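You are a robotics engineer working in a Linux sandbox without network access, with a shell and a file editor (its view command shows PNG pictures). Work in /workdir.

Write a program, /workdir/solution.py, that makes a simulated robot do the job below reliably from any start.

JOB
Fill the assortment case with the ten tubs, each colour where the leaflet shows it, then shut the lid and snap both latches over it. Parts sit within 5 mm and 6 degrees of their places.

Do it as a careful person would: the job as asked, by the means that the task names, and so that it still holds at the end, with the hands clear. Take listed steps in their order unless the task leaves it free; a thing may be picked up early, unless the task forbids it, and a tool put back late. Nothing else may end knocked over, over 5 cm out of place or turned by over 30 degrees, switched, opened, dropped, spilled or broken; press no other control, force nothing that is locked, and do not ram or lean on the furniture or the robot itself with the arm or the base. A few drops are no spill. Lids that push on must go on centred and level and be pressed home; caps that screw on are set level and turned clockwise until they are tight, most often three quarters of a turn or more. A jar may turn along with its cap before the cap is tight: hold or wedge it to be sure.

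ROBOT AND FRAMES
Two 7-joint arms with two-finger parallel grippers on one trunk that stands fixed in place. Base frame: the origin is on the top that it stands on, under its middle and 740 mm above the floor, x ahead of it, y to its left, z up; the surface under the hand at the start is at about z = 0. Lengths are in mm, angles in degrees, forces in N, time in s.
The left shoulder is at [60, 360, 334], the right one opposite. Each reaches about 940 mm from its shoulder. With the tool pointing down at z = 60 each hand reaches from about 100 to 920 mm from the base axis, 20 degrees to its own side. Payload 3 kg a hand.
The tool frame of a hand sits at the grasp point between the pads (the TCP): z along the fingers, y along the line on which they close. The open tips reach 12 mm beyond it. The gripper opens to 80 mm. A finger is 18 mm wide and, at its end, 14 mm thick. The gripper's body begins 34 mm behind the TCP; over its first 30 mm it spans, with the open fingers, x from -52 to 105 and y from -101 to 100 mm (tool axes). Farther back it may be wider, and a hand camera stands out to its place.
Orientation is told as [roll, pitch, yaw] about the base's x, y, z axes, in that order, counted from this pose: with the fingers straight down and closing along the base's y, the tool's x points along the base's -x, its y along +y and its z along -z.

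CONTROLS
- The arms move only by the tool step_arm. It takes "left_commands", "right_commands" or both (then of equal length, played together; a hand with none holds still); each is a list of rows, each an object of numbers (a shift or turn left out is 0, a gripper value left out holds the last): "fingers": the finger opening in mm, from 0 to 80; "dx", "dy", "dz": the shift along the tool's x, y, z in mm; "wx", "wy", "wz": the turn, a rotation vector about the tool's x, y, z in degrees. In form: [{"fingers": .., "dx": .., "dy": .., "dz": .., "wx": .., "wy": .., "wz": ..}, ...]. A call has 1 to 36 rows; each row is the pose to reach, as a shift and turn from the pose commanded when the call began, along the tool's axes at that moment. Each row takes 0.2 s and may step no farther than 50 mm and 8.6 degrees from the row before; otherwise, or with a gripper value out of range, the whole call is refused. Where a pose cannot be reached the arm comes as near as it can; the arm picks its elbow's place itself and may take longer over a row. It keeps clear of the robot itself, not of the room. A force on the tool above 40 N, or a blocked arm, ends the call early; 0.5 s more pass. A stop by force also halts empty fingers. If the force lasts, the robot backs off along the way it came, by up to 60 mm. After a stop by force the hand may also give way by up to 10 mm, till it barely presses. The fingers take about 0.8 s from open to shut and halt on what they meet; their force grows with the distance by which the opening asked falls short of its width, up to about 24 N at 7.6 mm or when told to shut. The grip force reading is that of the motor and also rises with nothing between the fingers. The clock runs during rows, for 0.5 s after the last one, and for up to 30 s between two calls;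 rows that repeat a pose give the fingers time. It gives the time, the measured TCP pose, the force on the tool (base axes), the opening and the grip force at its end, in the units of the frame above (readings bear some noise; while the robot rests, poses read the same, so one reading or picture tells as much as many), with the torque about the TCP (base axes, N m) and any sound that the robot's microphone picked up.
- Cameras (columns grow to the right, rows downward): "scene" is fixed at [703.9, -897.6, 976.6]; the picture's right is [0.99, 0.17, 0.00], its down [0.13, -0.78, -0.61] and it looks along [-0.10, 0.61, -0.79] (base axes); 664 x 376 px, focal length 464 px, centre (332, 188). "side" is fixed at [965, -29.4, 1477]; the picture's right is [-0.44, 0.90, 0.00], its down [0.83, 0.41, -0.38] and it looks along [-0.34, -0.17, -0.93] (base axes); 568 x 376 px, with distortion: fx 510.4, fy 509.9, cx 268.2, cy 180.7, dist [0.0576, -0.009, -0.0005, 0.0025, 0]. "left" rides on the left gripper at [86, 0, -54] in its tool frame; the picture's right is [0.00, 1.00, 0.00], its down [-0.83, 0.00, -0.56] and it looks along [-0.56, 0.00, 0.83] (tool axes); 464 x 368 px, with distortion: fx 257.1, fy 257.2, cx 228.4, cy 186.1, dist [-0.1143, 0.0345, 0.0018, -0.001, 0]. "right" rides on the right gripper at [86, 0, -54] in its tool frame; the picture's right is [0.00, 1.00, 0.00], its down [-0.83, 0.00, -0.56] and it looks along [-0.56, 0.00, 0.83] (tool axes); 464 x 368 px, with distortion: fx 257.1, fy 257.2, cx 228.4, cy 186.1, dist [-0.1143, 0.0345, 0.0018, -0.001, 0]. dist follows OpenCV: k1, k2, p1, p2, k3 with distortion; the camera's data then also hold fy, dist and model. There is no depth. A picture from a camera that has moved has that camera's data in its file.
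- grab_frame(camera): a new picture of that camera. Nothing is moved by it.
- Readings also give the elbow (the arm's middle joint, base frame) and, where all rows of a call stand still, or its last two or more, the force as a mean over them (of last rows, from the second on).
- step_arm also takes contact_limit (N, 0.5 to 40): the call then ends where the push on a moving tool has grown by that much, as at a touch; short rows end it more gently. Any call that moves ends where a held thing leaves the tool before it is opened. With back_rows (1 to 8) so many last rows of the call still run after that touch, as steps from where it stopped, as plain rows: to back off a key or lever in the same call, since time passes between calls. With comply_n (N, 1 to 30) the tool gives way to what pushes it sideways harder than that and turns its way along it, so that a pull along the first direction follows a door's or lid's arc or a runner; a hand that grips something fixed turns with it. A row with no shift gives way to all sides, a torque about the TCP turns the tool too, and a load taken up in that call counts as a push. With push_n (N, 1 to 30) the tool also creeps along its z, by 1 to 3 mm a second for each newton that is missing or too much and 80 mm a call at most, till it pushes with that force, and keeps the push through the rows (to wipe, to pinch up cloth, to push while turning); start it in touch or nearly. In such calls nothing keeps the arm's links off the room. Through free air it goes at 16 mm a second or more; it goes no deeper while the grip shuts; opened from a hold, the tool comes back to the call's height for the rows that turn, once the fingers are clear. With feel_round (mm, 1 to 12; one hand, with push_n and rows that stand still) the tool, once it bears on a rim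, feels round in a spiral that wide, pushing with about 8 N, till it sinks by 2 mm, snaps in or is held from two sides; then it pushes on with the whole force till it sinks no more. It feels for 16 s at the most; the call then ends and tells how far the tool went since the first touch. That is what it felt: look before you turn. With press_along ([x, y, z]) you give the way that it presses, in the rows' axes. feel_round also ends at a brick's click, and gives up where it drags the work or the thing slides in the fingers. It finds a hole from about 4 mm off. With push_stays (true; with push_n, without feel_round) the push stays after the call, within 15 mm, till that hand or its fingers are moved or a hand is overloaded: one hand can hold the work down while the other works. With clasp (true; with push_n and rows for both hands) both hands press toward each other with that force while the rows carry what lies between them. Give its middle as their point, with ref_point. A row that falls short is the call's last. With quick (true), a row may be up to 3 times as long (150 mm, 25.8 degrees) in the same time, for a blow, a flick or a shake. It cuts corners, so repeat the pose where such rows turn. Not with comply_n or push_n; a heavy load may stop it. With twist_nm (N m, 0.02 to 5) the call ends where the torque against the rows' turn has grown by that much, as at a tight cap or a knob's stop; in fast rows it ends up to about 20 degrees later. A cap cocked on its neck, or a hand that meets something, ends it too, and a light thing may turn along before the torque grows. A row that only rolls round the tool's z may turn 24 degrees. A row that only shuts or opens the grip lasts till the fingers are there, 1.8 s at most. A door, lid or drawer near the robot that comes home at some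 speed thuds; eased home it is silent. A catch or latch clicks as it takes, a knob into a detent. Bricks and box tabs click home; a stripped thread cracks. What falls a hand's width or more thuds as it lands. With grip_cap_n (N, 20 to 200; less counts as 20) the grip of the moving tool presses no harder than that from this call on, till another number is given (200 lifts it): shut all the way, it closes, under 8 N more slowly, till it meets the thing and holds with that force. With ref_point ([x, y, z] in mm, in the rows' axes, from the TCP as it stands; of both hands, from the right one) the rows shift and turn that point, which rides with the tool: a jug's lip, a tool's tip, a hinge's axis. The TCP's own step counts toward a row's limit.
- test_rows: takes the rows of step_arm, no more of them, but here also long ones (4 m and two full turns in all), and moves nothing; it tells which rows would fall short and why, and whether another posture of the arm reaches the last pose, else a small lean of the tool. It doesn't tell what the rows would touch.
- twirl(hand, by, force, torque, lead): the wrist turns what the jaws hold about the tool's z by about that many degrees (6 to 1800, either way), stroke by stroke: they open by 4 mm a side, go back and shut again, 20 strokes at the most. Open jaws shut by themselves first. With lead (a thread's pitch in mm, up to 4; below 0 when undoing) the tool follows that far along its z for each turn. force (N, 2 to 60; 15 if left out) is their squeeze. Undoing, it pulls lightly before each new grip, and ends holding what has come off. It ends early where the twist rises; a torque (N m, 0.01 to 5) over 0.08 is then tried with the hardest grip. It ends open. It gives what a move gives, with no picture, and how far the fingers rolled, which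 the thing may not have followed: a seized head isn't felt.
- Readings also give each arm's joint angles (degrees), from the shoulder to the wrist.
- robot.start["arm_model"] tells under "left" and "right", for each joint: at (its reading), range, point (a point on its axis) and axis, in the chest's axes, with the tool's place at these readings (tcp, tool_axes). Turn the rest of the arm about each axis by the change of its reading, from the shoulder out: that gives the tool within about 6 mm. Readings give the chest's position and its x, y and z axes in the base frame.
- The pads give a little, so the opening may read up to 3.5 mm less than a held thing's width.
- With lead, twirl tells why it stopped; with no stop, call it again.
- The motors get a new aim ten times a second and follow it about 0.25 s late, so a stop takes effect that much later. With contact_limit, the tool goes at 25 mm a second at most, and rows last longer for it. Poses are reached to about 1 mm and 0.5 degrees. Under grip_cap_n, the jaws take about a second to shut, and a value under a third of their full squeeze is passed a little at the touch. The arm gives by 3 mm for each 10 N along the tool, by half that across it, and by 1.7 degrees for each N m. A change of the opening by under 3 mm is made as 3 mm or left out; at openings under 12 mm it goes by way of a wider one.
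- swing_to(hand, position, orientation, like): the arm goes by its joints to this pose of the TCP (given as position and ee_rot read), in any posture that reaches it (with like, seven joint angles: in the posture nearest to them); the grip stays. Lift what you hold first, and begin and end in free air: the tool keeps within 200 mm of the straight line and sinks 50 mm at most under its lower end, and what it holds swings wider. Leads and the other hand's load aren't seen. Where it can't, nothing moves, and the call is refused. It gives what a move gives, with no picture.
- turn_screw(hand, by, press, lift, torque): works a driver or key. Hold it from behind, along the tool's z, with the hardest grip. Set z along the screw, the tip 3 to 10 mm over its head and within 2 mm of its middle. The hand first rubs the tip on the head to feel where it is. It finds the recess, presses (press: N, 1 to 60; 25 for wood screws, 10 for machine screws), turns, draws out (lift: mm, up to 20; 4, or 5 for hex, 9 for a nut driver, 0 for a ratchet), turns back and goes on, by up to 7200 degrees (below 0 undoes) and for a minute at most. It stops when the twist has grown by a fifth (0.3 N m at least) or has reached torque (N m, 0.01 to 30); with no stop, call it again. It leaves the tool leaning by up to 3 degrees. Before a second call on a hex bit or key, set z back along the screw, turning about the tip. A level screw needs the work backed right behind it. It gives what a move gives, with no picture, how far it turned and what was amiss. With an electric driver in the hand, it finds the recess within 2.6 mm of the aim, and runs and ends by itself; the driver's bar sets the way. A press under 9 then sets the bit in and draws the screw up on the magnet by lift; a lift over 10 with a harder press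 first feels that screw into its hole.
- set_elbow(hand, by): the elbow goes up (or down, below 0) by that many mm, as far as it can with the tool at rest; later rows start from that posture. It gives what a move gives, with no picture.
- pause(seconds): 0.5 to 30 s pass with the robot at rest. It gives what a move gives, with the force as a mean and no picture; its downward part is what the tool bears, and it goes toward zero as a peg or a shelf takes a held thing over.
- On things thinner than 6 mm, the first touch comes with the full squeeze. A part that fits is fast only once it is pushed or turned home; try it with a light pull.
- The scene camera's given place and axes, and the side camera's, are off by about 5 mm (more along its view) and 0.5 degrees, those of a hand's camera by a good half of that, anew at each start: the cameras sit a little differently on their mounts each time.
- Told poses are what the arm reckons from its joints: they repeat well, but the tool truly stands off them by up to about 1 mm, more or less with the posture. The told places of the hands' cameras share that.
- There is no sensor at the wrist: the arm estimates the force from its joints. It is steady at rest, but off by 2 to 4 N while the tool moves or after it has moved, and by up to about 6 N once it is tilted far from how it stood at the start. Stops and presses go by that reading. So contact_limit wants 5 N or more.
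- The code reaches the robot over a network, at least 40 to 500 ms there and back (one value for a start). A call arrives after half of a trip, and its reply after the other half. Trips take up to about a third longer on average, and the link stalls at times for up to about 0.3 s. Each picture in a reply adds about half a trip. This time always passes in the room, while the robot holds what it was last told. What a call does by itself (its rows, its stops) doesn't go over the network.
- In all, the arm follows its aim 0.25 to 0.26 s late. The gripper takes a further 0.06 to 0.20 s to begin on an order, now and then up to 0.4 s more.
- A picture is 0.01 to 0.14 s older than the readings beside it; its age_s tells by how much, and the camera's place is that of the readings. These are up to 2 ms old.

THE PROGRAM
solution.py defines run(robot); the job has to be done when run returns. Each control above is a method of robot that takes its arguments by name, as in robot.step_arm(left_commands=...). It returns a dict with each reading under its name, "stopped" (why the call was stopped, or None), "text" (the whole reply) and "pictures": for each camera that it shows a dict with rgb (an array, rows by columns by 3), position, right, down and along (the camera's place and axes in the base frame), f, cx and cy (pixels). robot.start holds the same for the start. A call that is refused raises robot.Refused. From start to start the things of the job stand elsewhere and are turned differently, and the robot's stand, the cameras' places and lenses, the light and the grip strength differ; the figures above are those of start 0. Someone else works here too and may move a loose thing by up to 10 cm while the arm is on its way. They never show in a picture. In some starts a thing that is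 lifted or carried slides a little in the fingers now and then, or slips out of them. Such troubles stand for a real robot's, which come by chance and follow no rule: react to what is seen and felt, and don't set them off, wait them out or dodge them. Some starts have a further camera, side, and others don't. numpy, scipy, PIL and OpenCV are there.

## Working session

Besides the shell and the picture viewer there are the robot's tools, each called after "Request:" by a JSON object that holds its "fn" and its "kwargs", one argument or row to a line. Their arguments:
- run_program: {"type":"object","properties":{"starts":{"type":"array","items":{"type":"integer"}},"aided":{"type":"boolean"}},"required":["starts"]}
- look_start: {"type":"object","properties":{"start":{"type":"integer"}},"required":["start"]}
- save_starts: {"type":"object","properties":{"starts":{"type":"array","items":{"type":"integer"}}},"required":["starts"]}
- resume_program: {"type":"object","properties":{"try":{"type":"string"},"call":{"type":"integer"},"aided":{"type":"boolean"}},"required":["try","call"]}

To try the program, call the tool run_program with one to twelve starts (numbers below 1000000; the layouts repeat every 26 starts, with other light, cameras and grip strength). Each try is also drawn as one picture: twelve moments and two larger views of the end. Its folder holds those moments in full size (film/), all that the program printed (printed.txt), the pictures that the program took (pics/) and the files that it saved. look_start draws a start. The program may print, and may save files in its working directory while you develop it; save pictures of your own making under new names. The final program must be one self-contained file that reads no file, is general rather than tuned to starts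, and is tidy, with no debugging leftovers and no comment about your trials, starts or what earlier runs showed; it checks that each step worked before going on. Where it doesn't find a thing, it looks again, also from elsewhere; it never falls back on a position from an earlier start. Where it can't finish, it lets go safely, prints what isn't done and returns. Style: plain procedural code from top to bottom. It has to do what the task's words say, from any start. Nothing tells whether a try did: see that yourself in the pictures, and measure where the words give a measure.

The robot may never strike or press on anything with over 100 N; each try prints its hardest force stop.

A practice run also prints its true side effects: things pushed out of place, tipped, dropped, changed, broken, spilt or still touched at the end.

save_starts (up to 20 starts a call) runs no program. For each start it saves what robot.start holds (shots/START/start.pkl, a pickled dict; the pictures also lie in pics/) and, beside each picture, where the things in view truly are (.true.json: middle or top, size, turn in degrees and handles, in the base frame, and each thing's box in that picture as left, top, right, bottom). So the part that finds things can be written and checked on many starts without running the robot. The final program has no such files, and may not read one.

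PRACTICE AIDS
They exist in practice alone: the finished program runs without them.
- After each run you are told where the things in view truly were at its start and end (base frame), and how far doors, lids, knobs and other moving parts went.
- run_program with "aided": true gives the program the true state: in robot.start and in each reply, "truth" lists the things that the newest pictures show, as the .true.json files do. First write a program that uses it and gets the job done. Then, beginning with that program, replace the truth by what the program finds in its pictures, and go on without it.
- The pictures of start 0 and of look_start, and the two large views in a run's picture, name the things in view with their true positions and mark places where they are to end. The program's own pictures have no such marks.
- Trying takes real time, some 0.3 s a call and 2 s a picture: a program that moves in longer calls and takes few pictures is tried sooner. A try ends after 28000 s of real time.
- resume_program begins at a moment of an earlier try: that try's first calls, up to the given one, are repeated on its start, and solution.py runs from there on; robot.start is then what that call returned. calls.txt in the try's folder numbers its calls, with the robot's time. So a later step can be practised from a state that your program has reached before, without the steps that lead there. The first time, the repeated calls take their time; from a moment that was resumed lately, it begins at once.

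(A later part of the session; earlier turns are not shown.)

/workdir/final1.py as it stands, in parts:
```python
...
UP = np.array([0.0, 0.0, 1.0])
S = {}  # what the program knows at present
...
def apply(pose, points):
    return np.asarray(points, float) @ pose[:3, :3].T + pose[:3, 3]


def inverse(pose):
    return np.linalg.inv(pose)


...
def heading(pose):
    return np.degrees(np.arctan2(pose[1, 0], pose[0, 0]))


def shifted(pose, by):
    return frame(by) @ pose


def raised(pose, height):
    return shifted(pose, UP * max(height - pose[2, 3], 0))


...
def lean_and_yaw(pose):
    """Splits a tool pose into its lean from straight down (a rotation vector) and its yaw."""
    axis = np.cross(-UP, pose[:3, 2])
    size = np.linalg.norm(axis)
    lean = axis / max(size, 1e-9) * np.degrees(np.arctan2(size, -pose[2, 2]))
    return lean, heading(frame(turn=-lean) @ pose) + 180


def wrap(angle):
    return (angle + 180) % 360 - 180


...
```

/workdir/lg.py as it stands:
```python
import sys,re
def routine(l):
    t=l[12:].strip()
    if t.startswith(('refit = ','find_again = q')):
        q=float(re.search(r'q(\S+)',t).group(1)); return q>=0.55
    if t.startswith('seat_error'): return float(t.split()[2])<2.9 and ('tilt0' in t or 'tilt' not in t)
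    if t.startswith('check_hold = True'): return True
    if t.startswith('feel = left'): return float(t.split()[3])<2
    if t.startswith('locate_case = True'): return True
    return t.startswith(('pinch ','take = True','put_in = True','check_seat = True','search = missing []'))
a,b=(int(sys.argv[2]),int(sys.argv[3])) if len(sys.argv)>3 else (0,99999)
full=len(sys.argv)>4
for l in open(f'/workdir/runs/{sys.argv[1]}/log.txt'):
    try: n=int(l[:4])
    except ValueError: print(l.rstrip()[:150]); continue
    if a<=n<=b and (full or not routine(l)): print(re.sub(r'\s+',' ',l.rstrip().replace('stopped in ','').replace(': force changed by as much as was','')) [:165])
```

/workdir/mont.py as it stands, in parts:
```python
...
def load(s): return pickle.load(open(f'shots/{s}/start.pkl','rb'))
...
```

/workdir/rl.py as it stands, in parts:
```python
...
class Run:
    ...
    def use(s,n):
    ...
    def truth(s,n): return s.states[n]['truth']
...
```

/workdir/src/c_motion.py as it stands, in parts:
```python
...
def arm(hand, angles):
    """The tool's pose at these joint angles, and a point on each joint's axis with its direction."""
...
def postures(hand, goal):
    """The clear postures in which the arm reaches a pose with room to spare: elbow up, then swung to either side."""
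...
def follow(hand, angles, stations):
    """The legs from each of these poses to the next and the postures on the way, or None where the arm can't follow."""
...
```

Request:
{"fn": "run_program", "kwargs": {
  "starts": [93,94,95,96,97,98],
  "aided": true
}}

```text
start 93: the program ran to its end; ended at 1102 s after 584 calls; force stops 1, the hardest at 40 N; side effects: none; picture: runs/046_start93/film.png
truly, at the start (base frame, mm): assortment case middle [506.0, -167.0, 26.0], turned 15.0 degrees; red tub middle [469.0, -384.0, 34.0], turned 93.0 degrees; yellow tub middle [547.0, -421.0, 34.0], turned 133.0 degrees; yellow tub middle [543.0, 197.0, 34.0], turned 67.0 degrees; green tub middle [614.0, -305.0, 19.0], turned 70.0 degrees; white tub middle [443.0, 135.0, 34.0], turned 86.0 degrees; orange tub middle [458.0, -540.0, 34.0], turned -17.0 degrees; blue tub middle [587.0, -521.0, 34.0], turned -74.0 degrees; green tub middle [580.0, 30.0, 34.0], turned 101.0 degrees; blue tub middle [492.0, 40.0, 34.0], turned 7.0 degrees; red tub middle [567.0, 101.0, 34.0], turned 101.0 degrees; case lid middle [484.0, -86.0, 113.0], turned to 108.0 degrees (shut 0.0, open 108.0); left tub board middle [520.0, -453.0, 6.0], turned 93.0 degrees; left case latch middle [453.0, -259.0, 35.0], turned to 65.0 degrees (shut 0.0, open 65.0); right case latch middle [598.0, -220.0, 35.0], turned to 65.0 degrees (shut 0.0, open 65.0); right tub board middle [519.0, 92.0, 6.0], turned 101.0 degrees
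truly, at the end (base frame, mm): assortment case middle [505.0, -165.0, 26.0], turned 15.0 degrees; red tub middle [412.0, -216.0, 28.0], turned -165.0 degrees; yellow tub middle [451.0, -205.0, 28.0], turned -165.0 degrees; yellow tub middle [492.0, -195.0, 28.0], turned 15.0 degrees; green tub middle [518.0, -131.0, 28.0], turned -165.0 degrees; white tub middle [590.0, -167.0, 28.0], turned 15.0 degrees; orange tub middle [418.0, -157.0, 28.0], turned -164.0 degrees; blue tub middle [477.0, -140.0, 28.0], turned 15.0 degrees; green tub middle [531.0, -184.0, 28.0], turned 14.0 degrees; blue tub middle [556.0, -119.0, 28.0], turned -165.0 degrees; red tub middle [595.0, -109.0, 28.0], turned 15.0 degrees; blue cloth middle [515.0, 532.0, 20.0], its own corners [[509.0, 412.0, 1.0], [471.0, 524.0, 3.0], [592.0, 590.0, 1.0], [571.0, 465.0, 1.0]], 29% lying open; left tub board middle [520.0, -453.0, 6.0], turned 93.0 degrees
truly, parts that move: case lid turns from 0 (shut) to 108 (open) degrees: 108 at the start, -0 to 108 on the way, -0 at the end; left case latch turns from 0 (shut) to 65 (open) degrees: 65 at the start, 0 to 65 on the way, -0 at the end; right case latch turns from 0 (shut) to 65 (open) degrees: 65 at the start, -0 to 65 on the way, -0 at the end
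Done: ten tubs seated, the lid shut and both latches snapped.

start 94: the program ran to its end; ended at 981 s after 593 calls; force stops 0; side effects: none; picture: runs/046_start94/film.png
truly, at the start (base frame, mm): assortment case middle [459.0, -211.0, 26.0], turned 168.0 degrees; red tub middle [558.0, -370.0, 22.0], turned -99.0 degrees; yellow tub middle [459.0, -645.0, 22.0], turned -110.0 degrees; yellow tub middle [518.0, 122.0, 34.0], turned 90.0 degrees; green tub middle [518.0, -428.0, 34.0], turned 90.0 degrees; white tub middle [393.0, 119.0, 34.0], turned 44.0 degrees; orange tub middle [439.0, -465.0, 34.0], turned -84.0 degrees; blue tub middle [526.0, -545.0, 34.0], turned 148.0 degrees; green tub middle [522.0, -44.0, 34.0], turned -110.0 degrees; blue tub middle [412.0, -3.0, 34.0], turned 90.0 degrees; red tub middle [518.0, 50.0, 34.0], turned 90.0 degrees; left case latch middle [549.0, -153.0, 35.0], turned to 65.0 degrees (shut 0.0, open 65.0); right case latch middle [402.0, -121.0, 35.0], turned to 65.0 degrees (shut 0.0, open 65.0); right tub board middle [470.0, 50.0, 6.0], turned 90.0 degrees; case lid middle [441.0, -293.0, 113.0], turned to 108.0 degrees (shut 0.0, open 108.0); left tub board middle [470.0, -500.0, 6.0], turned 90.0 degrees
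truly, at the end (base frame, mm): assortment case middle [459.0, -213.0, 26.0], turned 167.0 degrees; red tub middle [565.0, -212.0, 28.0], turned -13.0 degrees; yellow tub middle [524.0, -202.0, 28.0], turned 168.0 degrees; yellow tub middle [484.0, -193.0, 28.0], turned 167.0 degrees; green tub middle [433.0, -239.0, 28.0], turned 167.0 degrees; white tub middle [384.0, -169.0, 28.0], turned -13.0 degrees; orange tub middle [532.0, -260.0, 28.0], turned -12.0 degrees; blue tub middle [473.0, -247.0, 28.0], turned 167.0 degrees; green tub middle [444.0, -183.0, 28.0], turned -13.0 degrees; blue tub middle [394.0, -228.0, 28.0], turned 168.0 degrees; red tub middle [351.0, -219.0, 28.0], turned 167.0 degrees; blue cloth middle [464.0, 482.0, 20.0], its own corners [[459.0, 362.0, 1.0], [421.0, 474.0, 3.0], [542.0, 540.0, 1.0], [520.0, 415.0, 1.0]], 29% lying open; left tub board middle [470.0, -500.0, 6.0], turned 90.0 degrees
truly, parts that move: left case latch turns from 0 (shut) to 65 (open) degrees: 65 at the start, -0 to 65 on the way, -0 at the end; right case latch turns from 0 (shut) to 65 (open) degrees: 65 at the start, 0 to 65 on the way, 0 at the end; case lid turns from 0 (shut) to 108 (open) degrees: 108 at the start, -0 to 108 on the way, -0 at the end
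Done: ten tubs seated, the lid shut and both latches snapped.

start 95: the program ran to its end; ended at 5485 s after 3749 calls; force stops 1, the hardest at 40 N; side effects: none; picture: runs/046_start95/film.png
truly, at the start (base frame, mm): assortment case middle [498.0, -145.0, 26.0], turned 1.0 degrees; red tub middle [476.0, -338.0, 34.0], turned 85.0 degrees; yellow tub middle [556.0, -510.0, 34.0], turned -119.0 degrees; yellow tub middle [500.0, 191.0, 34.0], turned 30.0 degrees; green tub middle [615.0, -290.0, 28.0], turned 163.0 degrees; white tub middle [431.0, 107.0, 34.0], turned 5.0 degrees; orange tub middle [450.0, -480.0, 34.0], turned 146.0 degrees; blue tub middle [565.0, -618.0, 22.0], turned -63.0 degrees; green tub middle [563.0, 43.0, 34.0], turned 94.0 degrees; blue tub middle [468.0, 37.0, 34.0], turned 94.0 degrees; red tub middle [559.0, 115.0, 34.0], turned 94.0 degrees; case lid middle [497.0, -60.0, 113.0], turned to 108.0 degrees (shut 0.0, open 108.0); right tub board middle [511.0, 112.0, 6.0], turned 94.0 degrees; left tub board middle [518.0, -413.0, 6.0], turned 85.0 degrees; right case latch middle [574.0, -219.0, 35.0], turned to 65.0 degrees (shut 0.0, open 65.0); left case latch middle [424.0, -220.0, 35.0], turned to 65.0 degrees (shut 0.0, open 65.0)
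truly, at the end (base frame, mm): assortment case middle [498.0, -144.0, 26.0], turned 1.0 degrees; red tub middle [397.0, -172.0, 28.0], turned -179.0 degrees; yellow tub middle [431.0, -190.0, 73.0], turned 2.0 degrees; yellow tub middle [478.0, -170.0, 28.0], turned 1.0 degrees; green tub middle [615.0, -290.0, 28.0], turned 163.0 degrees; white tub middle [241.0, -255.0, 39.0], turned 152.0 degrees; orange tub middle [416.0, -114.0, 28.0], turned -179.0 degrees; blue tub middle [565.0, -618.0, 22.0], turned -63.0 degrees; green tub middle [563.0, 43.0, 34.0], turned 94.0 degrees; blue tub middle [468.0, 37.0, 34.0], turned 94.0 degrees; red tub middle [559.0, 115.0, 34.0], turned 94.0 degrees; blue cloth middle [514.0, 532.0, 20.0], its own corners [[509.0, 412.0, 1.0], [471.0, 524.0, 3.0], [592.0, 590.0, 1.0], [570.0, 465.0, 1.0]], 29% lying open
truly, parts that move: case lid turns from 0 (shut) to 108 (open) degrees: 108 at the start, 108 to 108 on the way, 108 at the end; right case latch turns from 0 (shut) to 65 (open) degrees: 65 at the start, 65 to 65 on the way, 65 at the end; left case latch turns from 0 (shut) to 65 (open) degrees: 65 at the start, 65 to 65 on the way, 65 at the end
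Not done: tubs not seated (white, red, yellow, blue, blue, green, green); the lid and the latches are open.

start 96: the program ran to its end; ended at 874 s after 608 calls; force stops 0; side effects: none; picture: runs/046_start96/film.png
truly, at the start (base frame, mm): assortment case middle [494.0, -174.0, 26.0], turned 91.0 degrees; red tub middle [464.0, -368.0, 34.0], turned 90.0 degrees; yellow tub middle [560.0, -440.0, 34.0], turned 90.0 degrees; yellow tub middle [553.0, 194.0, 34.0], turned 126.0 degrees; green tub middle [560.0, -368.0, 34.0], turned 90.0 degrees; white tub middle [453.0, 180.0, 34.0], turned 134.0 degrees; orange tub middle [451.0, -454.0, 34.0], turned -169.0 degrees; blue tub middle [569.0, -577.0, 22.0], turned -167.0 degrees; green tub middle [568.0, 28.0, 34.0], turned 90.0 degrees; blue tub middle [477.0, 9.0, 34.0], turned 55.0 degrees; red tub middle [568.0, 100.0, 34.0], turned 90.0 degrees; right case latch middle [568.0, -97.0, 35.0], turned to 65.0 degrees (shut 0.0, open 65.0); case lid middle [409.0, -175.0, 113.0], turned to 108.0 degrees (shut 0.0, open 108.0); left tub board middle [512.0, -440.0, 6.0], turned 90.0 degrees; right tub board middle [520.0, 100.0, 6.0], turned 90.0 degrees; left case latch middle [570.0, -247.0, 35.0], turned to 65.0 degrees (shut 0.0, open 65.0)
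truly, at the end (base frame, mm): assortment case middle [497.0, -174.0, 26.0], turned 92.0 degrees; red tub middle [527.0, -276.0, 28.0], turned 92.0 degrees; yellow tub middle [525.0, -235.0, 28.0], turned 92.0 degrees; yellow tub middle [523.0, -193.0, 28.0], turned 93.0 degrees; green tub middle [465.0, -154.0, 28.0], turned 93.0 degrees; white tub middle [519.0, -91.0, 28.0], turned 93.0 degrees; orange tub middle [470.0, -257.0, 28.0], turned -87.0 degrees; blue tub middle [467.0, -195.0, 28.0], turned -87.0 degrees; green tub middle [521.0, -153.0, 28.0], turned 93.0 degrees; blue tub middle [465.0, -114.0, 28.0], turned 93.0 degrees; red tub middle [461.0, -72.0, 28.0], turned 93.0 degrees; blue cloth middle [514.0, 532.0, 20.0], its own corners [[509.0, 412.0, 1.0], [471.0, 524.0, 3.0], [592.0, 590.0, 1.0], [570.0, 465.0, 1.0]], 29% lying open; left tub board middle [512.0, -440.0, 6.0], turned 90.0 degrees
truly, parts that move: right case latch turns from 0 (shut) to 65 (open) degrees: 65 at the start, -0 to 65 on the way, -0 at the end; case lid turns from 0 (shut) to 108 (open) degrees: 108 at the start, -0 to 108 on the way, -0 at the end; left case latch turns from 0 (shut) to 65 (open) degrees: 65 at the start, -0 to 65 on the way, -0 at the end
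Done: ten tubs seated, the lid shut and both latches snapped.

start 97: the program ran to its end; ended at 234 s after 137 calls; force stops 2, the hardest at 40 N; side effects: none; picture: runs/046_start97/film.png
truly, at the start (base frame, mm): assortment case middle [483.0, -228.0, 26.0], turned -47.0 degrees; red tub middle [493.0, -451.0, 34.0], turned 128.0 degrees; yellow tub middle [577.0, -522.0, 34.0], turned -106.0 degrees; yellow tub middle [561.0, 158.0, 34.0], turned 120.0 degrees; green tub middle [568.0, -428.0, 34.0], turned 90.0 degrees; white tub middle [473.0, 98.0, 34.0], turned 92.0 degrees; orange tub middle [465.0, -621.0, 31.0], turned -52.0 degrees; blue tub middle [558.0, -596.0, 34.0], turned 36.0 degrees; green tub middle [572.0, -17.0, 34.0], turned 92.0 degrees; blue tub middle [493.0, -31.0, 34.0], turned 119.0 degrees; red tub middle [545.0, 62.0, 34.0], turned -92.0 degrees; case lid middle [544.0, -170.0, 113.0], turned to 108.0 degrees (shut 0.0, open 108.0); right tub board middle [522.0, 54.0, 6.0], turned 92.0 degrees; left tub board middle [520.0, -500.0, 6.0], turned 90.0 degrees; right case latch middle [480.0, -334.0, 35.0], turned to 65.0 degrees (shut 0.0, open 65.0); left case latch middle [377.0, -225.0, 35.0], turned to 65.0 degrees (shut 0.0, open 65.0)
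truly, at the end (base frame, mm): assortment case middle [483.0, -228.0, 26.0], turned -47.0 degrees; red tub middle [493.0, -451.0, 34.0], turned 128.0 degrees; yellow tub middle [577.0, -522.0, 34.0], turned -106.0 degrees; yellow tub middle [561.0, 158.0, 34.0], turned 120.0 degrees; green tub middle [568.0, -428.0, 34.0], turned 90.0 degrees; white tub middle [521.0, -268.0, 36.0], turned 86.0 degrees; orange tub middle [452.0, -147.0, 28.0], turned -47.0 degrees; blue tub middle [558.0, -596.0, 34.0], turned 36.0 degrees; green tub middle [572.0, -17.0, 34.0], turned 92.0 degrees; blue tub middle [493.0, -31.0, 34.0], turned 119.0 degrees; red tub middle [545.0, 62.0, 34.0], turned -92.0 degrees; case lid middle [545.0, -170.0, 113.0], turned to 108.0 degrees (shut 0.0, open 108.0); right case latch middle [480.0, -334.0, 35.0], turned to 65.0 degrees (shut 0.0, open 65.0); left case latch middle [377.0, -225.0, 35.0], turned to 65.0 degrees (shut 0.0, open 65.0); left tub board middle [520.0, -500.0, 6.0], turned 90.0 degrees; right tub board middle [522.0, 54.0, 6.0], turned 92.0 degrees
truly, parts that move: case lid turns from 0 (shut) to 108 (open) degrees: 108 at the start, 108 to 108 on the way, 108 at the end; right case latch turns from 0 (shut) to 65 (open) degrees: 65 at the start, 65 to 65 on the way, 65 at the end; left case latch turns from 0 (shut) to 65 (open) degrees: 65 at the start, 65 to 65 on the way, 65 at the end
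CRASH x, yaw), TABLE)
    ~~~~~~~~~~~~^^^^^^^^^^^^^^^^^^^^^^
  File "solution.py", line 852, in find_missing
    pose = find_tub(colour, pics, area)
  File "solution.py", line 829, in find_tub
    if votes.max() < 0.12 or best > 0.75:
       ^^^^^^^^^
AttributeError: 'float' object has no attribute 'max'

start 98: the program ran to its end; ended at 1354 s after 707 calls; force stops 0; side effects: none; picture: runs/046_start98/film.png
truly, at the start (base frame, mm): assortment case middle [522.0, -154.0, 26.0], turned 93.0 degrees; red tub middle [483.0, -352.0, 34.0], turned 7.0 degrees; yellow tub middle [568.0, -450.0, 34.0], turned 90.0 degrees; yellow tub middle [563.0, 202.0, 34.0], turned -141.0 degrees; green tub middle [609.0, -361.0, 34.0], turned -16.0 degrees; white tub middle [462.0, 108.0, 34.0], turned 159.0 degrees; orange tub middle [453.0, -454.0, 34.0], turned 92.0 degrees; blue tub middle [501.0, -593.0, 22.0], turned 41.0 degrees; green tub middle [568.0, 28.0, 34.0], turned 90.0 degrees; blue tub middle [480.0, 20.0, 34.0], turned -96.0 degrees; red tub middle [568.0, 100.0, 34.0], turned 90.0 degrees; right case latch middle [593.0, -74.0, 35.0], turned to 65.0 degrees (shut 0.0, open 65.0); right tub board middle [520.0, 100.0, 6.0], turned 90.0 degrees; left tub board middle [520.0, -450.0, 6.0], turned 90.0 degrees; case lid middle [438.0, -159.0, 113.0], turned to 108.0 degrees (shut 0.0, open 108.0); left case latch middle [602.0, -224.0, 35.0], turned to 65.0 degrees (shut 0.0, open 65.0)
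truly, at the end (base frame, mm): assortment case middle [521.0, -154.0, 26.0], turned 94.0 degrees; red tub middle [553.0, -256.0, 28.0], turned 93.0 degrees; yellow tub middle [549.0, -215.0, 28.0], turned 94.0 degrees; yellow tub middle [547.0, -174.0, 28.0], turned -86.0 degrees; green tub middle [545.0, -132.0, 28.0], turned -86.0 degrees; white tub middle [542.0, -71.0, 28.0], turned 94.0 degrees; orange tub middle [494.0, -239.0, 28.0], turned 93.0 degrees; blue tub middle [491.0, -175.0, 28.0], turned -87.0 degrees; green tub middle [488.0, -135.0, 28.0], turned 93.0 degrees; blue tub middle [487.0, -94.0, 28.0], turned -86.0 degrees; red tub middle [484.0, -54.0, 28.0], turned 94.0 degrees; blue cloth middle [514.0, 532.0, 20.0], its own corners [[509.0, 412.0, 1.0], [471.0, 524.0, 3.0], [592.0, 590.0, 1.0], [570.0, 465.0, 1.0]], 29% lying open; left tub board middle [520.0, -450.0, 6.0], turned 90.0 degrees
truly, parts that move: right case latch turns from 0 (shut) to 65 (open) degrees: 65 at the start, -0 to 65 on the way, -0 at the end; case lid turns from 0 (shut) to 108 (open) degrees: 108 at the start, -0 to 108 on the way, -0 at the end; left case latch turns from 0 (shut) to 65 (open) degrees: 65 at the start, -0 to 65 on the way, -0 at the end
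Done: ten tubs seated, the lid shut and both latches snapped.
```

```bash
cd /workdir; python3 lg.py 046_start97 95 140 | cut -c1-190 | head -50
```

```text
 103 154s DROP white [ -0.5 -18.2 3. ] 14
 107 159s case_has_moved = True
 107 159s put_in = False
 107 159s search_near [ 508.1 -318. 155.1]
 116 170s search_near = missing [] white [ 529.3 -258.1 35.9] tilt88 err[-0.7 -1.1 -0.1] tilt87
 116 170s move_tub white [ 529.3 -258.1 35.9] tilt88 err[-0.7 -1.1 -0.1] tilt87 slide right to [54.8 -2.9 78.1] (array([ 16.7, -18.6, 0. ]), np.float64(42.0))
 119 190s STOP row 9 (right hand): force changed by as much as
 119 193s feel = left 7.8 F[-0.1 0.1 0.7]
 119 193s wipe from [53.6 11.7 77.8] to [55.1 -3.4 77.8] rows 22
 120 193s STOP row 3 (right hand): force passed its limit at 40
 120 194s wipe = at [53.7 11.4 77.7] F[-1.1 0.2 0.3] tips63.0
 121 195s search_near [ 529.3 -258.1 35.9]
 131 205s search_near = missing [] white [ 529.4 -257.6 35.9] tilt87 err[-0.6 -0.6 -0.1] tilt87
 131 205s move_tub white [ 529.4 -257.6 35.9] tilt87 err[-0.6 -0.6 -0.1] tilt87 slide right to [54.4 -2.9 78. ] (array([ 16.7, -18.6, 0. ]), np.float64(41.9999999999
 135 225s STOP row 9 (right hand): force changed by as much as
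 135 227s feel = left 7.6 F[0.1 0.2 1.3]
 135 227s wipe from [52.3 12.5 77.6] to [53.9 -2.8 77.6] rows 22
 136 232s wipe = at [54.2 -2.5 77.6] F[ 0.3 -1.1 8.7] tips62.9
 137 234s search_near [ 529.4 -257.6 35.9]
 137 234s travel = FAILED right [ 458.8 -257.6 234.2] at [ 520.6 -267.8 154.7] [ 26.7 14.3 -4.4 129.2 143.5 -17.2 -119.3]
 137 234s travel = FAILED right [ 529.4 -328.1 234.2] at [ 520.6 -267.8 154.7] [ 26.7 14.3 -4.4 129.2 143.5 -17.2 -119.3]
 137 234s travel = FAILED right [ 600. -257.6 234.2] at [ 520.6 -267.8 154.7] [ 26.7 14.3 -4.4 129.2 143.5 -17.2 -119.3]
 137 234s travel = FAILED right [ 494.1 -196.4 234.2] at [ 520.6 -267.8 154.7] [ 26.7 14.3 -4.4 129.2 143.5 -17.2 -119.3]
 137 234s travel = FAILED right [ 479.5 -307.5 234.2] at [ 520.6 -267.8 154.7] [ 26.7 14.3 -4.4 129.2 143.5 -17.2 -119.3]
 137 234s search_near = missing ['white'] green [571.2 -17.3 32.5] tilt1 err[-0.8 -0.3 -1.5] tilt0
 137 234s search_near [ 518.1 -100. -0. ]
 137 234s travel = FAILED right [ 447.6 -100. 234.2] at [ 520.6 -267.8 154.7] [ 26.7 14.3 -4.4 129.2 143.5 -17.2 -119.3]
 137 234s travel = FAILED right [ 518.1 -170.6 234.2] at [ 520.6 -267.8 154.7] [ 26.7 14.3 -4.4 129.2 143.5 -17.2 -119.3]
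 137 234s travel = FAILED right [ 588.7 -100. 234.2] at [ 520.6 -267.8 154.7] [ 26.7 14.3 -4.4 129.2 143.5 -17.2 -119.3]
 137 234s travel = FAILED right [482.9 -38.9 234.2] at [ 520.6 -267.8 154.7] [ 26.7 14.3 -4.4 129.2 143.5 -17.2 -119.3]
 137 234s travel = FAILED right [ 468.2 -149.9 234.2] at [ 520.6 -267.8 154.7] [ 26.7 14.3 -4.4 129.2 143.5 -17.2 -119.3]
 137 234s search_near = missing ['white'] green [571.2 -17.3 32.5] tilt1 err[-0.8 -0.3 -1.5] tilt0
 137 234s search_near [ 613.8 -202.2 -0. ]
 137 234s travel = FAILED right [ 543.2 -202.2 234.2] at [ 520.6 -267.8 154.7] [ 26.7 14.3 -4.4 129.2 143.5 -17.2 -119.3]
 137 234s travel = FAILED right [ 613.8 -272.8 234.2] at [ 520.6 -267.8 154.7] [ 26.7 14.3 -4.4 129.2 143.5 -17.2 -119.3]
 137 234s travel = FAILED right [ 684.3 -202.2 234.2] at [ 520.6 -267.8 154.7] [ 26.7 14.3 -4.4 129.2 143.5 -17.2 -119.3]
 137 234s travel = FAILED right [ 578.5 -141.1 234.2] at [ 520.6 -267.8 154.7] [ 26.7 14.3 -4.4 129.2 143.5 -17.2 -119.3]
 137 234s travel = FAILED right [ 563.9 -252.1 234.2] at [ 520.6 -267.8 154.7] [ 26.7 14.3 -4.4 129.2 143.5 -17.2 -119.3]
 137 234s search_near = missing ['white'] green [571.2 -17.3 32.5] tilt1 err[-0.8 -0.3 -1.5] tilt0
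 137 234s search_near [ 441.8 -267.2 -0. ]
 137 234s travel = FAILED right [ 371.2 -267.2 234.2] at [ 520.6 -267.8 154.7] [ 26.7 14.3 -4.4 129.2 143.5 -17.2 -119.3]
 137 234s travel = FAILED right [ 441.8 -337.8 234.2] at [ 520.6 -267.8 154.7] [ 26.7 14.3 -4.4 129.2 143.5 -17.2 -119.3]
 137 234s travel = FAILED right [ 512.3 -267.2 234.2] at [ 520.6 -267.8 154.7] [ 26.7 14.3 -4.4 129.2 143.5 -17.2 -119.3]
 137 234s travel = FAILED right [ 406.5 -206.1 234.2] at [ 520.6 -267.8 154.7] [ 26.7 14.3 -4.4 129.2 143.5 -17.2 -119.3]
 137 234s travel = FAILED right [ 391.9 -317.1 234.2] at [ 520.6 -267.8 154.7] [ 26.7 14.3 -4.4 129.2 143.5 -17.2 -119.3]
 137 234s search_near = missing ['white'] green [571.2 -17.3 32.5] tilt1 err[-0.8 -0.3 -1.5] tilt0
 137 234s sweep (530, 0)
 137 234s travel = FAILED right [ 530. -620. 350.] at [ 520.6 -267.8 154.7] [ 26.7 14.3 -4.4 129.2 143.5 -17.2 -119.3]
 137 234s travel = FAILED right [ 530. -450. 350.] at [ 520.6 -267.8 154.7] [ 26.7 14.3 -4.4 129.2 143.5 -17.2 -119.3]
 137 234s travel = FAILED right [ 530. -280. 350.] at [ 520.6 -267.8 154.7] [ 26.7 14.3 -4.4 129.2 143.5 -17.2 -119.3]
```

```bash
cd /workdir; python3 lg.py 046_start95 95 520 | cut -c1-150 | grep -v "swing" | head -70
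```

```text
 96 160s search_near = missing [] orange [ 418.7 -115.7 29.8] tilt4 err[ 0.7 0.3 -0.2] tilt3
 108 177s seat_error = 2.6 orange q0.81 top[ 0.9 -0.5 1.1] true[ 1.4 -0.9 2. ] z30 tilt3
 112 182s STOP row 7 (right hand): force changed by as much as
 112 184s feel = left 8.6 F[-0.2 0. 2. ]
 112 184s wipe from [-76.8 26.7 67.3] to [-80.9 27.9 67.3] rows 18
 113 189s wipe = at [-80.4 28.4 64.3] F[1.6 1.2 6.1] tips50.7
 114 191s press_home = True
 118 193s move_tub white [431.2 106.1 34.1] tilt1 err[ 0.2 -0.9 0.1] tilt0 right cost14 w55 at[ 0. 0. 17.] -> [ 82. -28.]
 127 210s find_held = m297 slid[ 1.3 0. -2.8] 5deg
 130 212s STOP row 11 (right hand): the held thing left the tool; the commanded
 130 212s heard thud right w9.9 g0.0 F[1.3, 1.1, -0.6]
 130 215s put_in = False
 130 215s search_near [ 577.5 -234.6 268.7]
 139 225s search_near = missing [] white [ 560.8 -112.2 31.9] tilt178 err[ 0.8 0.8 -0.1] tilt180
 139 225s move_tub white [ 560.8 -112.2 31.9] tilt178 err[ 0.8 0.8 -0.1] tilt180 slide right to [62.4 -4.8 68.9] (array([24.1, 26.8, -0. ]), np.float6
 143 241s STOP row 9 (right hand): force changed by as much as
 143 243s feel = left 9.0 F[-0.4 -1.3 2.8]
 143 243s wipe from [62. 28.4 69.9] to [61.8 -5.2 69.9] rows 35
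 144 251s wipe = at [63.1 -5.3 69.7] F[ 3. -1.9 6.3] tips54.7
 145 253s search_near [ 560.8 -112.2 31.9]
 154 264s search_near = missing [] white [ 558.9 -141.4 32.2] tilt179 err[-0.1 0.6 0.2] tilt180
 154 264s move_tub white [ 558.9 -141.4 32.2] tilt179 err[-0.1 0.6 0.2] tilt180 slide right to [60.3 -4.8 69.2] (array([24.1, 26.8, -0. ]), np.float64
 157 279s STOP row 9 (right hand): force passed its limit at 40
 157 282s feel = left 8.8 F[ 1.1 -1. 2.5]
 157 282s wipe from [61. -0.2 69.9] to [60.9 -5.1 69.9] rows 17
 158 286s wipe = at [61.5 -4.6 69.8] F[ 1.6 -0.4 8.6] tips54.8
 159 288s search_near [ 558.9 -141.4 32.2]
 168 298s search_near = missing [] white [ 560.4 -147.2 32.2] tilt179 err[0.4 0.8 0.2] tilt180
 168 298s move_tub white [ 560.4 -147.2 32.2] tilt179 err[0.4 0.8 0.2] tilt180 slide right to [61.9 -4.8 69.2] (array([24.1, 26.8, -0. ]), np.float64(
 171 314s STOP row 9 (right hand): force changed by as much as
 171 316s feel = left 8.7 F[ 0.1 -1.3 3.2]
 171 316s wipe from [63.1 -6.4 69.8] to [63. -5.4 69.8] rows 13
 172 320s wipe = at [62.3 -4.6 70. ] F[-0.3 -0.5 9.1] tips55.0
 173 322s search_near [ 560.4 -147.2 32.2]
 182 332s search_near = missing [] white [ 561.7 -147.6 32. ] tilt179 err[-0.3 0.4 -0. ] tilt180
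 182 332s move_tub white [ 561.7 -147.6 32. ] tilt179 err[-0.3 0.4 -0. ] tilt180 left cost123 w55 at[ 10. 0. -26.] -> spot
 189 349s take = False w64.0
 189 349s move_tub white [ 561.5 -148.5 32.4] tilt179 err[-0.5 -0.5 0.4] tilt180 slide right to [62.7 -4.8 69.4] (array([24.1, 26.8, -0. ]), np.float6
 197 372s STOP row 9 (right hand): force changed by as much as
 197 374s feel = left 8.5 F[ 1.8 -1.3 2.8]
 197 374s wipe from [62.7 -8.3 69.9] to [62.7 -5.8 69.9] rows 12
 198 378s wipe = at [63.9 -5. 69.7] F[-0.8 -1.5 8.9] tips54.7
 199 380s search_near [ 561.5 -148.5 32.4]
 208 390s search_near = missing [] white [ 563.2 -146.4 32.3] tilt179 err[0.2 0.6 0.3] tilt180
 208 390s move_tub white [ 563.2 -146.4 32.3] tilt179 err[0.2 0.6 0.3] tilt180 left cost100 w55 at[ 0. 0. -23.] -> spot
 220 417s set_down
 226 427s find_held = m101 slid[ 0.2 -0. 0.5] 2deg
 226 427s check_hold = False w50.8 est[-12.2 0.1 17.9] true[-13.4 -1.1 20.4]
 227 427s STOP row 18 (left hand): force changed by as much as
 227 432s feel = left 14.6 F[ 0.2 -1. -2.2] low3
 229 436s search_near [ 249.9 -260.2 132.7]
 233 445s search_near = missing ['white'] green [564.6 41.9 34.5] tilt3 err[ 1.6 -1.1 0.5] tilt0
 233 445s search_near [427.6 -32.7 0. ]
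 242 458s search_near = missing ['white'] green [564.6 41.9 34.5] tilt3 err[ 1.6 -1.1 0.5] tilt0
 242 458s search_near [567.6 -31.5 0. ]
 251 473s search_near = missing ['white'] green [564.6 41.9 34.5] tilt3 err[ 1.6 -1.1 0.5] tilt0
 251 473s search_near [ 499. -202.1 0. ]
 260 489s search_near = missing ['white'] green [564.6 41.9 34.5] tilt3 err[ 1.6 -1.1 0.5] tilt0
 260 489s sweep (530, 0)
 285 521s sweep (620, 25)
 308 553s sweep (430, -25)
 336 586s move_tub white [ 240.6 -256.8 38.4] tilt88 err[-0.4 -1.8 -0.6] tilt87 study
 336 586s search_near [ 240.6 -256.8 38.4]
 339 594s search_near = missing ['white'] green [564.6 41.9 34.5] tilt3 err[ 1.6 -1.1 0.5] tilt0
 339 594s search_near [427.6 -32.7 0. ]
 349 608s search_near = missing ['white'] green [564.6 41.9 34.5] tilt3 err[ 1.6 -1.1 0.5] tilt0
 349 608s search_near [567.6 -31.5 0. ]
 358 623s search_near = missing ['white'] green [564.6 41.9 34.5] tilt3 err[ 1.6 -1.1 0.5] tilt0
 358 623s search_near [ 499. -202.1 0. ]
 368 640s search_near = missing ['white'] green [564.6 41.9 34.5] tilt3 err[ 1.6 -1.1 0.5] tilt0
```

```bash
cd /workdir; sed -n 205,232p src/e_find.py; sed -n 1,13p src/e_find.py; cat > t3.py <<'E'
from rl import *
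import types
model=pickle.load(open('shots/0/start.pkl','rb'))['arm_model']
print(np.array(model['right']['range']).tolist())
for name,ns in (('046_start95',(139,154,168,182,208)),('046_start97',(116,131))):
    R=Run(name)
    for n in ns:
        R.use(n); t=[t for t in R.truth(n) if t['name']=='white tub'][0]
        print(name,n,apply(inverse(S['case']),t['centre']),wrap(2*(t['yaw']-heading(S['case'])))/2)
R=Run('046_start97'); R.use(131); S['robot']=types.SimpleNamespace(start=dict(arm_model=model))
q=np.array([26.7,14.3,-4.4,129.2,143.5,-17.2,-119.3]); P=arm('right',q)[0]; print(P[:3,3],lean_and_yaw(P))
for h in (200,250,300,360):
    r=follow('right',q,[P,raised(P,h)]); print(h, r and r[1][-1])
print([a for a in postures('right',shifted(P,-80*UP))])
E
python3 t3.py; grep -c swing runs/046_start97/log.txt; grep -h "slide" runs/046_start9[3468]/log.txt | cut -c1-130
```

```text
        if len(places) != 2 or colour in BIG and np.linalg.norm(places[0] - places[1]) > POCKET[0] + 1:
            return None
        places = [places.mean(0)] if colour in BIG else places
        slots += [dict(colour=colour, place=place, filled=False, checks=0) for place in places]
    return slots


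def find_table_end(pics):
    """The y at which the table ends on the right."""
    places = grid_over(((300, 650), (-1100, -400)), 10, 0)
    wood = np.median(mean_over_views(pics, [likeness(pic, "wood") for pic in pics], places), 1)
    return places[np.argmax(wood > 0.5), 0, 1]


def find_spots(pics):
    """Places on the table or a board to set a tub down at, each with a measure of how uneven it looks."""
    pics = [masked(pic, [*case_solids(), *(tub_solid(tub) for tub in S["tubs"])]) for pic in pics]
    places = grid_over(((250, 750), (S["table_end"] + 100, 400)), 10, 5)
    seen = np.any([sample(pic["clear"], project(pic, places)) > 0.99 for pic in pics], 0)
    near = gaussian_filter(seen * 1.0, 2)
    wood, shade = (gaussian_filter(seen * mean_over_views(pics, images, places), 2) / (near + 1e-6)
                   for images in ([likeness(pic, "wood") for pic in pics], [np.log(pic["light"][..., 0] + 0.05) for pic in pics]))
    sound = minimum_filter(wood * (near > 0.02), 9) > 0.8
    uneven = maximum_filter(shade, 5) - minimum_filter(shade, 5)
    return [(rough, place * [1, 1, 0]) for rough, place, good in
            zip(uneven[::3, ::3].ravel(), places[::3, ::3].reshape(-1, 3), sound[::3, ::3].ravel()) if good]


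# ---------------------------------------------------------------- finding things in pictures

TABLE = ((200, 800), (-850, 450))
FLAT = (20, 20, 0.01, 0.01, 0.01, 10)
LOOSE = (5, 5, 5, 8, 8, 8)
SLIDE = np.array([1, 1, 0, 0, 0, 0.6])
TUMBLE = np.array([1, 1, 0.7, 1.3, 1.3, 2])
SLIPS = 1.5 * np.array(list(itertools.product(range(-8, 9), [0], range(-6, 9), [0], range(-16, 17, 2), [0])))
SHOVES = 2.5 * np.array(list(itertools.product(range(-9, 10), range(-9, 10), [0], [0], [0], range(-8, 9, 2))))


[[-164.0, 164.0], [-99.0, 99.0], [-164.0, 164.0], [6.0, 174.0], [-164.0, 164.0], [-33.0, 179.0], [-209.0, 119.0]]
046_start95 139 [61.8 28.6 32. ] 3.5105436460838035
046_start95 154 [60.5 -0.4 32. ] 20.510543646083804
046_start95 168 [61.5 -6.4 32. ] 30.510543646083804
046_start95 182 [63.5 -6.4 32. ] 32.5105436460838
046_start95 208 [64.5 -5.4 32. ] 38.51054364608382
046_start97 116 [52.8 11.4 36. ] -13.076158501553607
046_start97 131 [52.8 11.4 36. ] -13.076158501553607
[ 520.8 -266.9  154.8] (array([ -2., -25.,   0.]), np.float64(355.1951541552673))
200 [  16.9    9.6    4.1  126.7  151.2  -23.5 -130. ]
250 [  11.2    5.3    8.1  123.3  158.9  -29.9 -139.8]
300 None
360 None
[array([ -59.6,   38. ,   61.2,  142.9, -111.1,   31.7,   99.5]), array([ -71.9,   58. ,   71.9,  145. , -115.3,   49.9,   90.4]), array([ 97.4,  58. , -66.9, 143. , 111.4,  32.5, -51.9])]
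0
 103   147s move_tub orange [ 497.6 -251.2   32.9] tilt1 err[-0.4  0.8  0.9] tilt0 slide right to [-82.   31.1  69.6] (array([25.,
  86   145s move_tub orange [ 517.9 -170.8   39.2] tilt175 err[-1.1  1.2  7.2] tilt180 slide right to [-15.9  -4.8  76.1] (array([
 100   189s move_tub orange [ 524.5 -169.3   33.7] tilt179 err[-0.5  0.7  1.7] tilt180 slide right to [-14.9  -4.8  70.7] (array([
 187   366s move_tub orange [ 502.6 -228.9   33.3] tilt0 err[-0.4  0.1  1.3] tilt0 slide right to [-73.5  -4.8  70.3] (array([24.1
 201   404s move_tub orange [ 523.8 -229.5   32.9] tilt0 err[-0.2  0.5  0.9] tilt0 slide right to [-66.3  -4.8  69.9] (array([24.1
```

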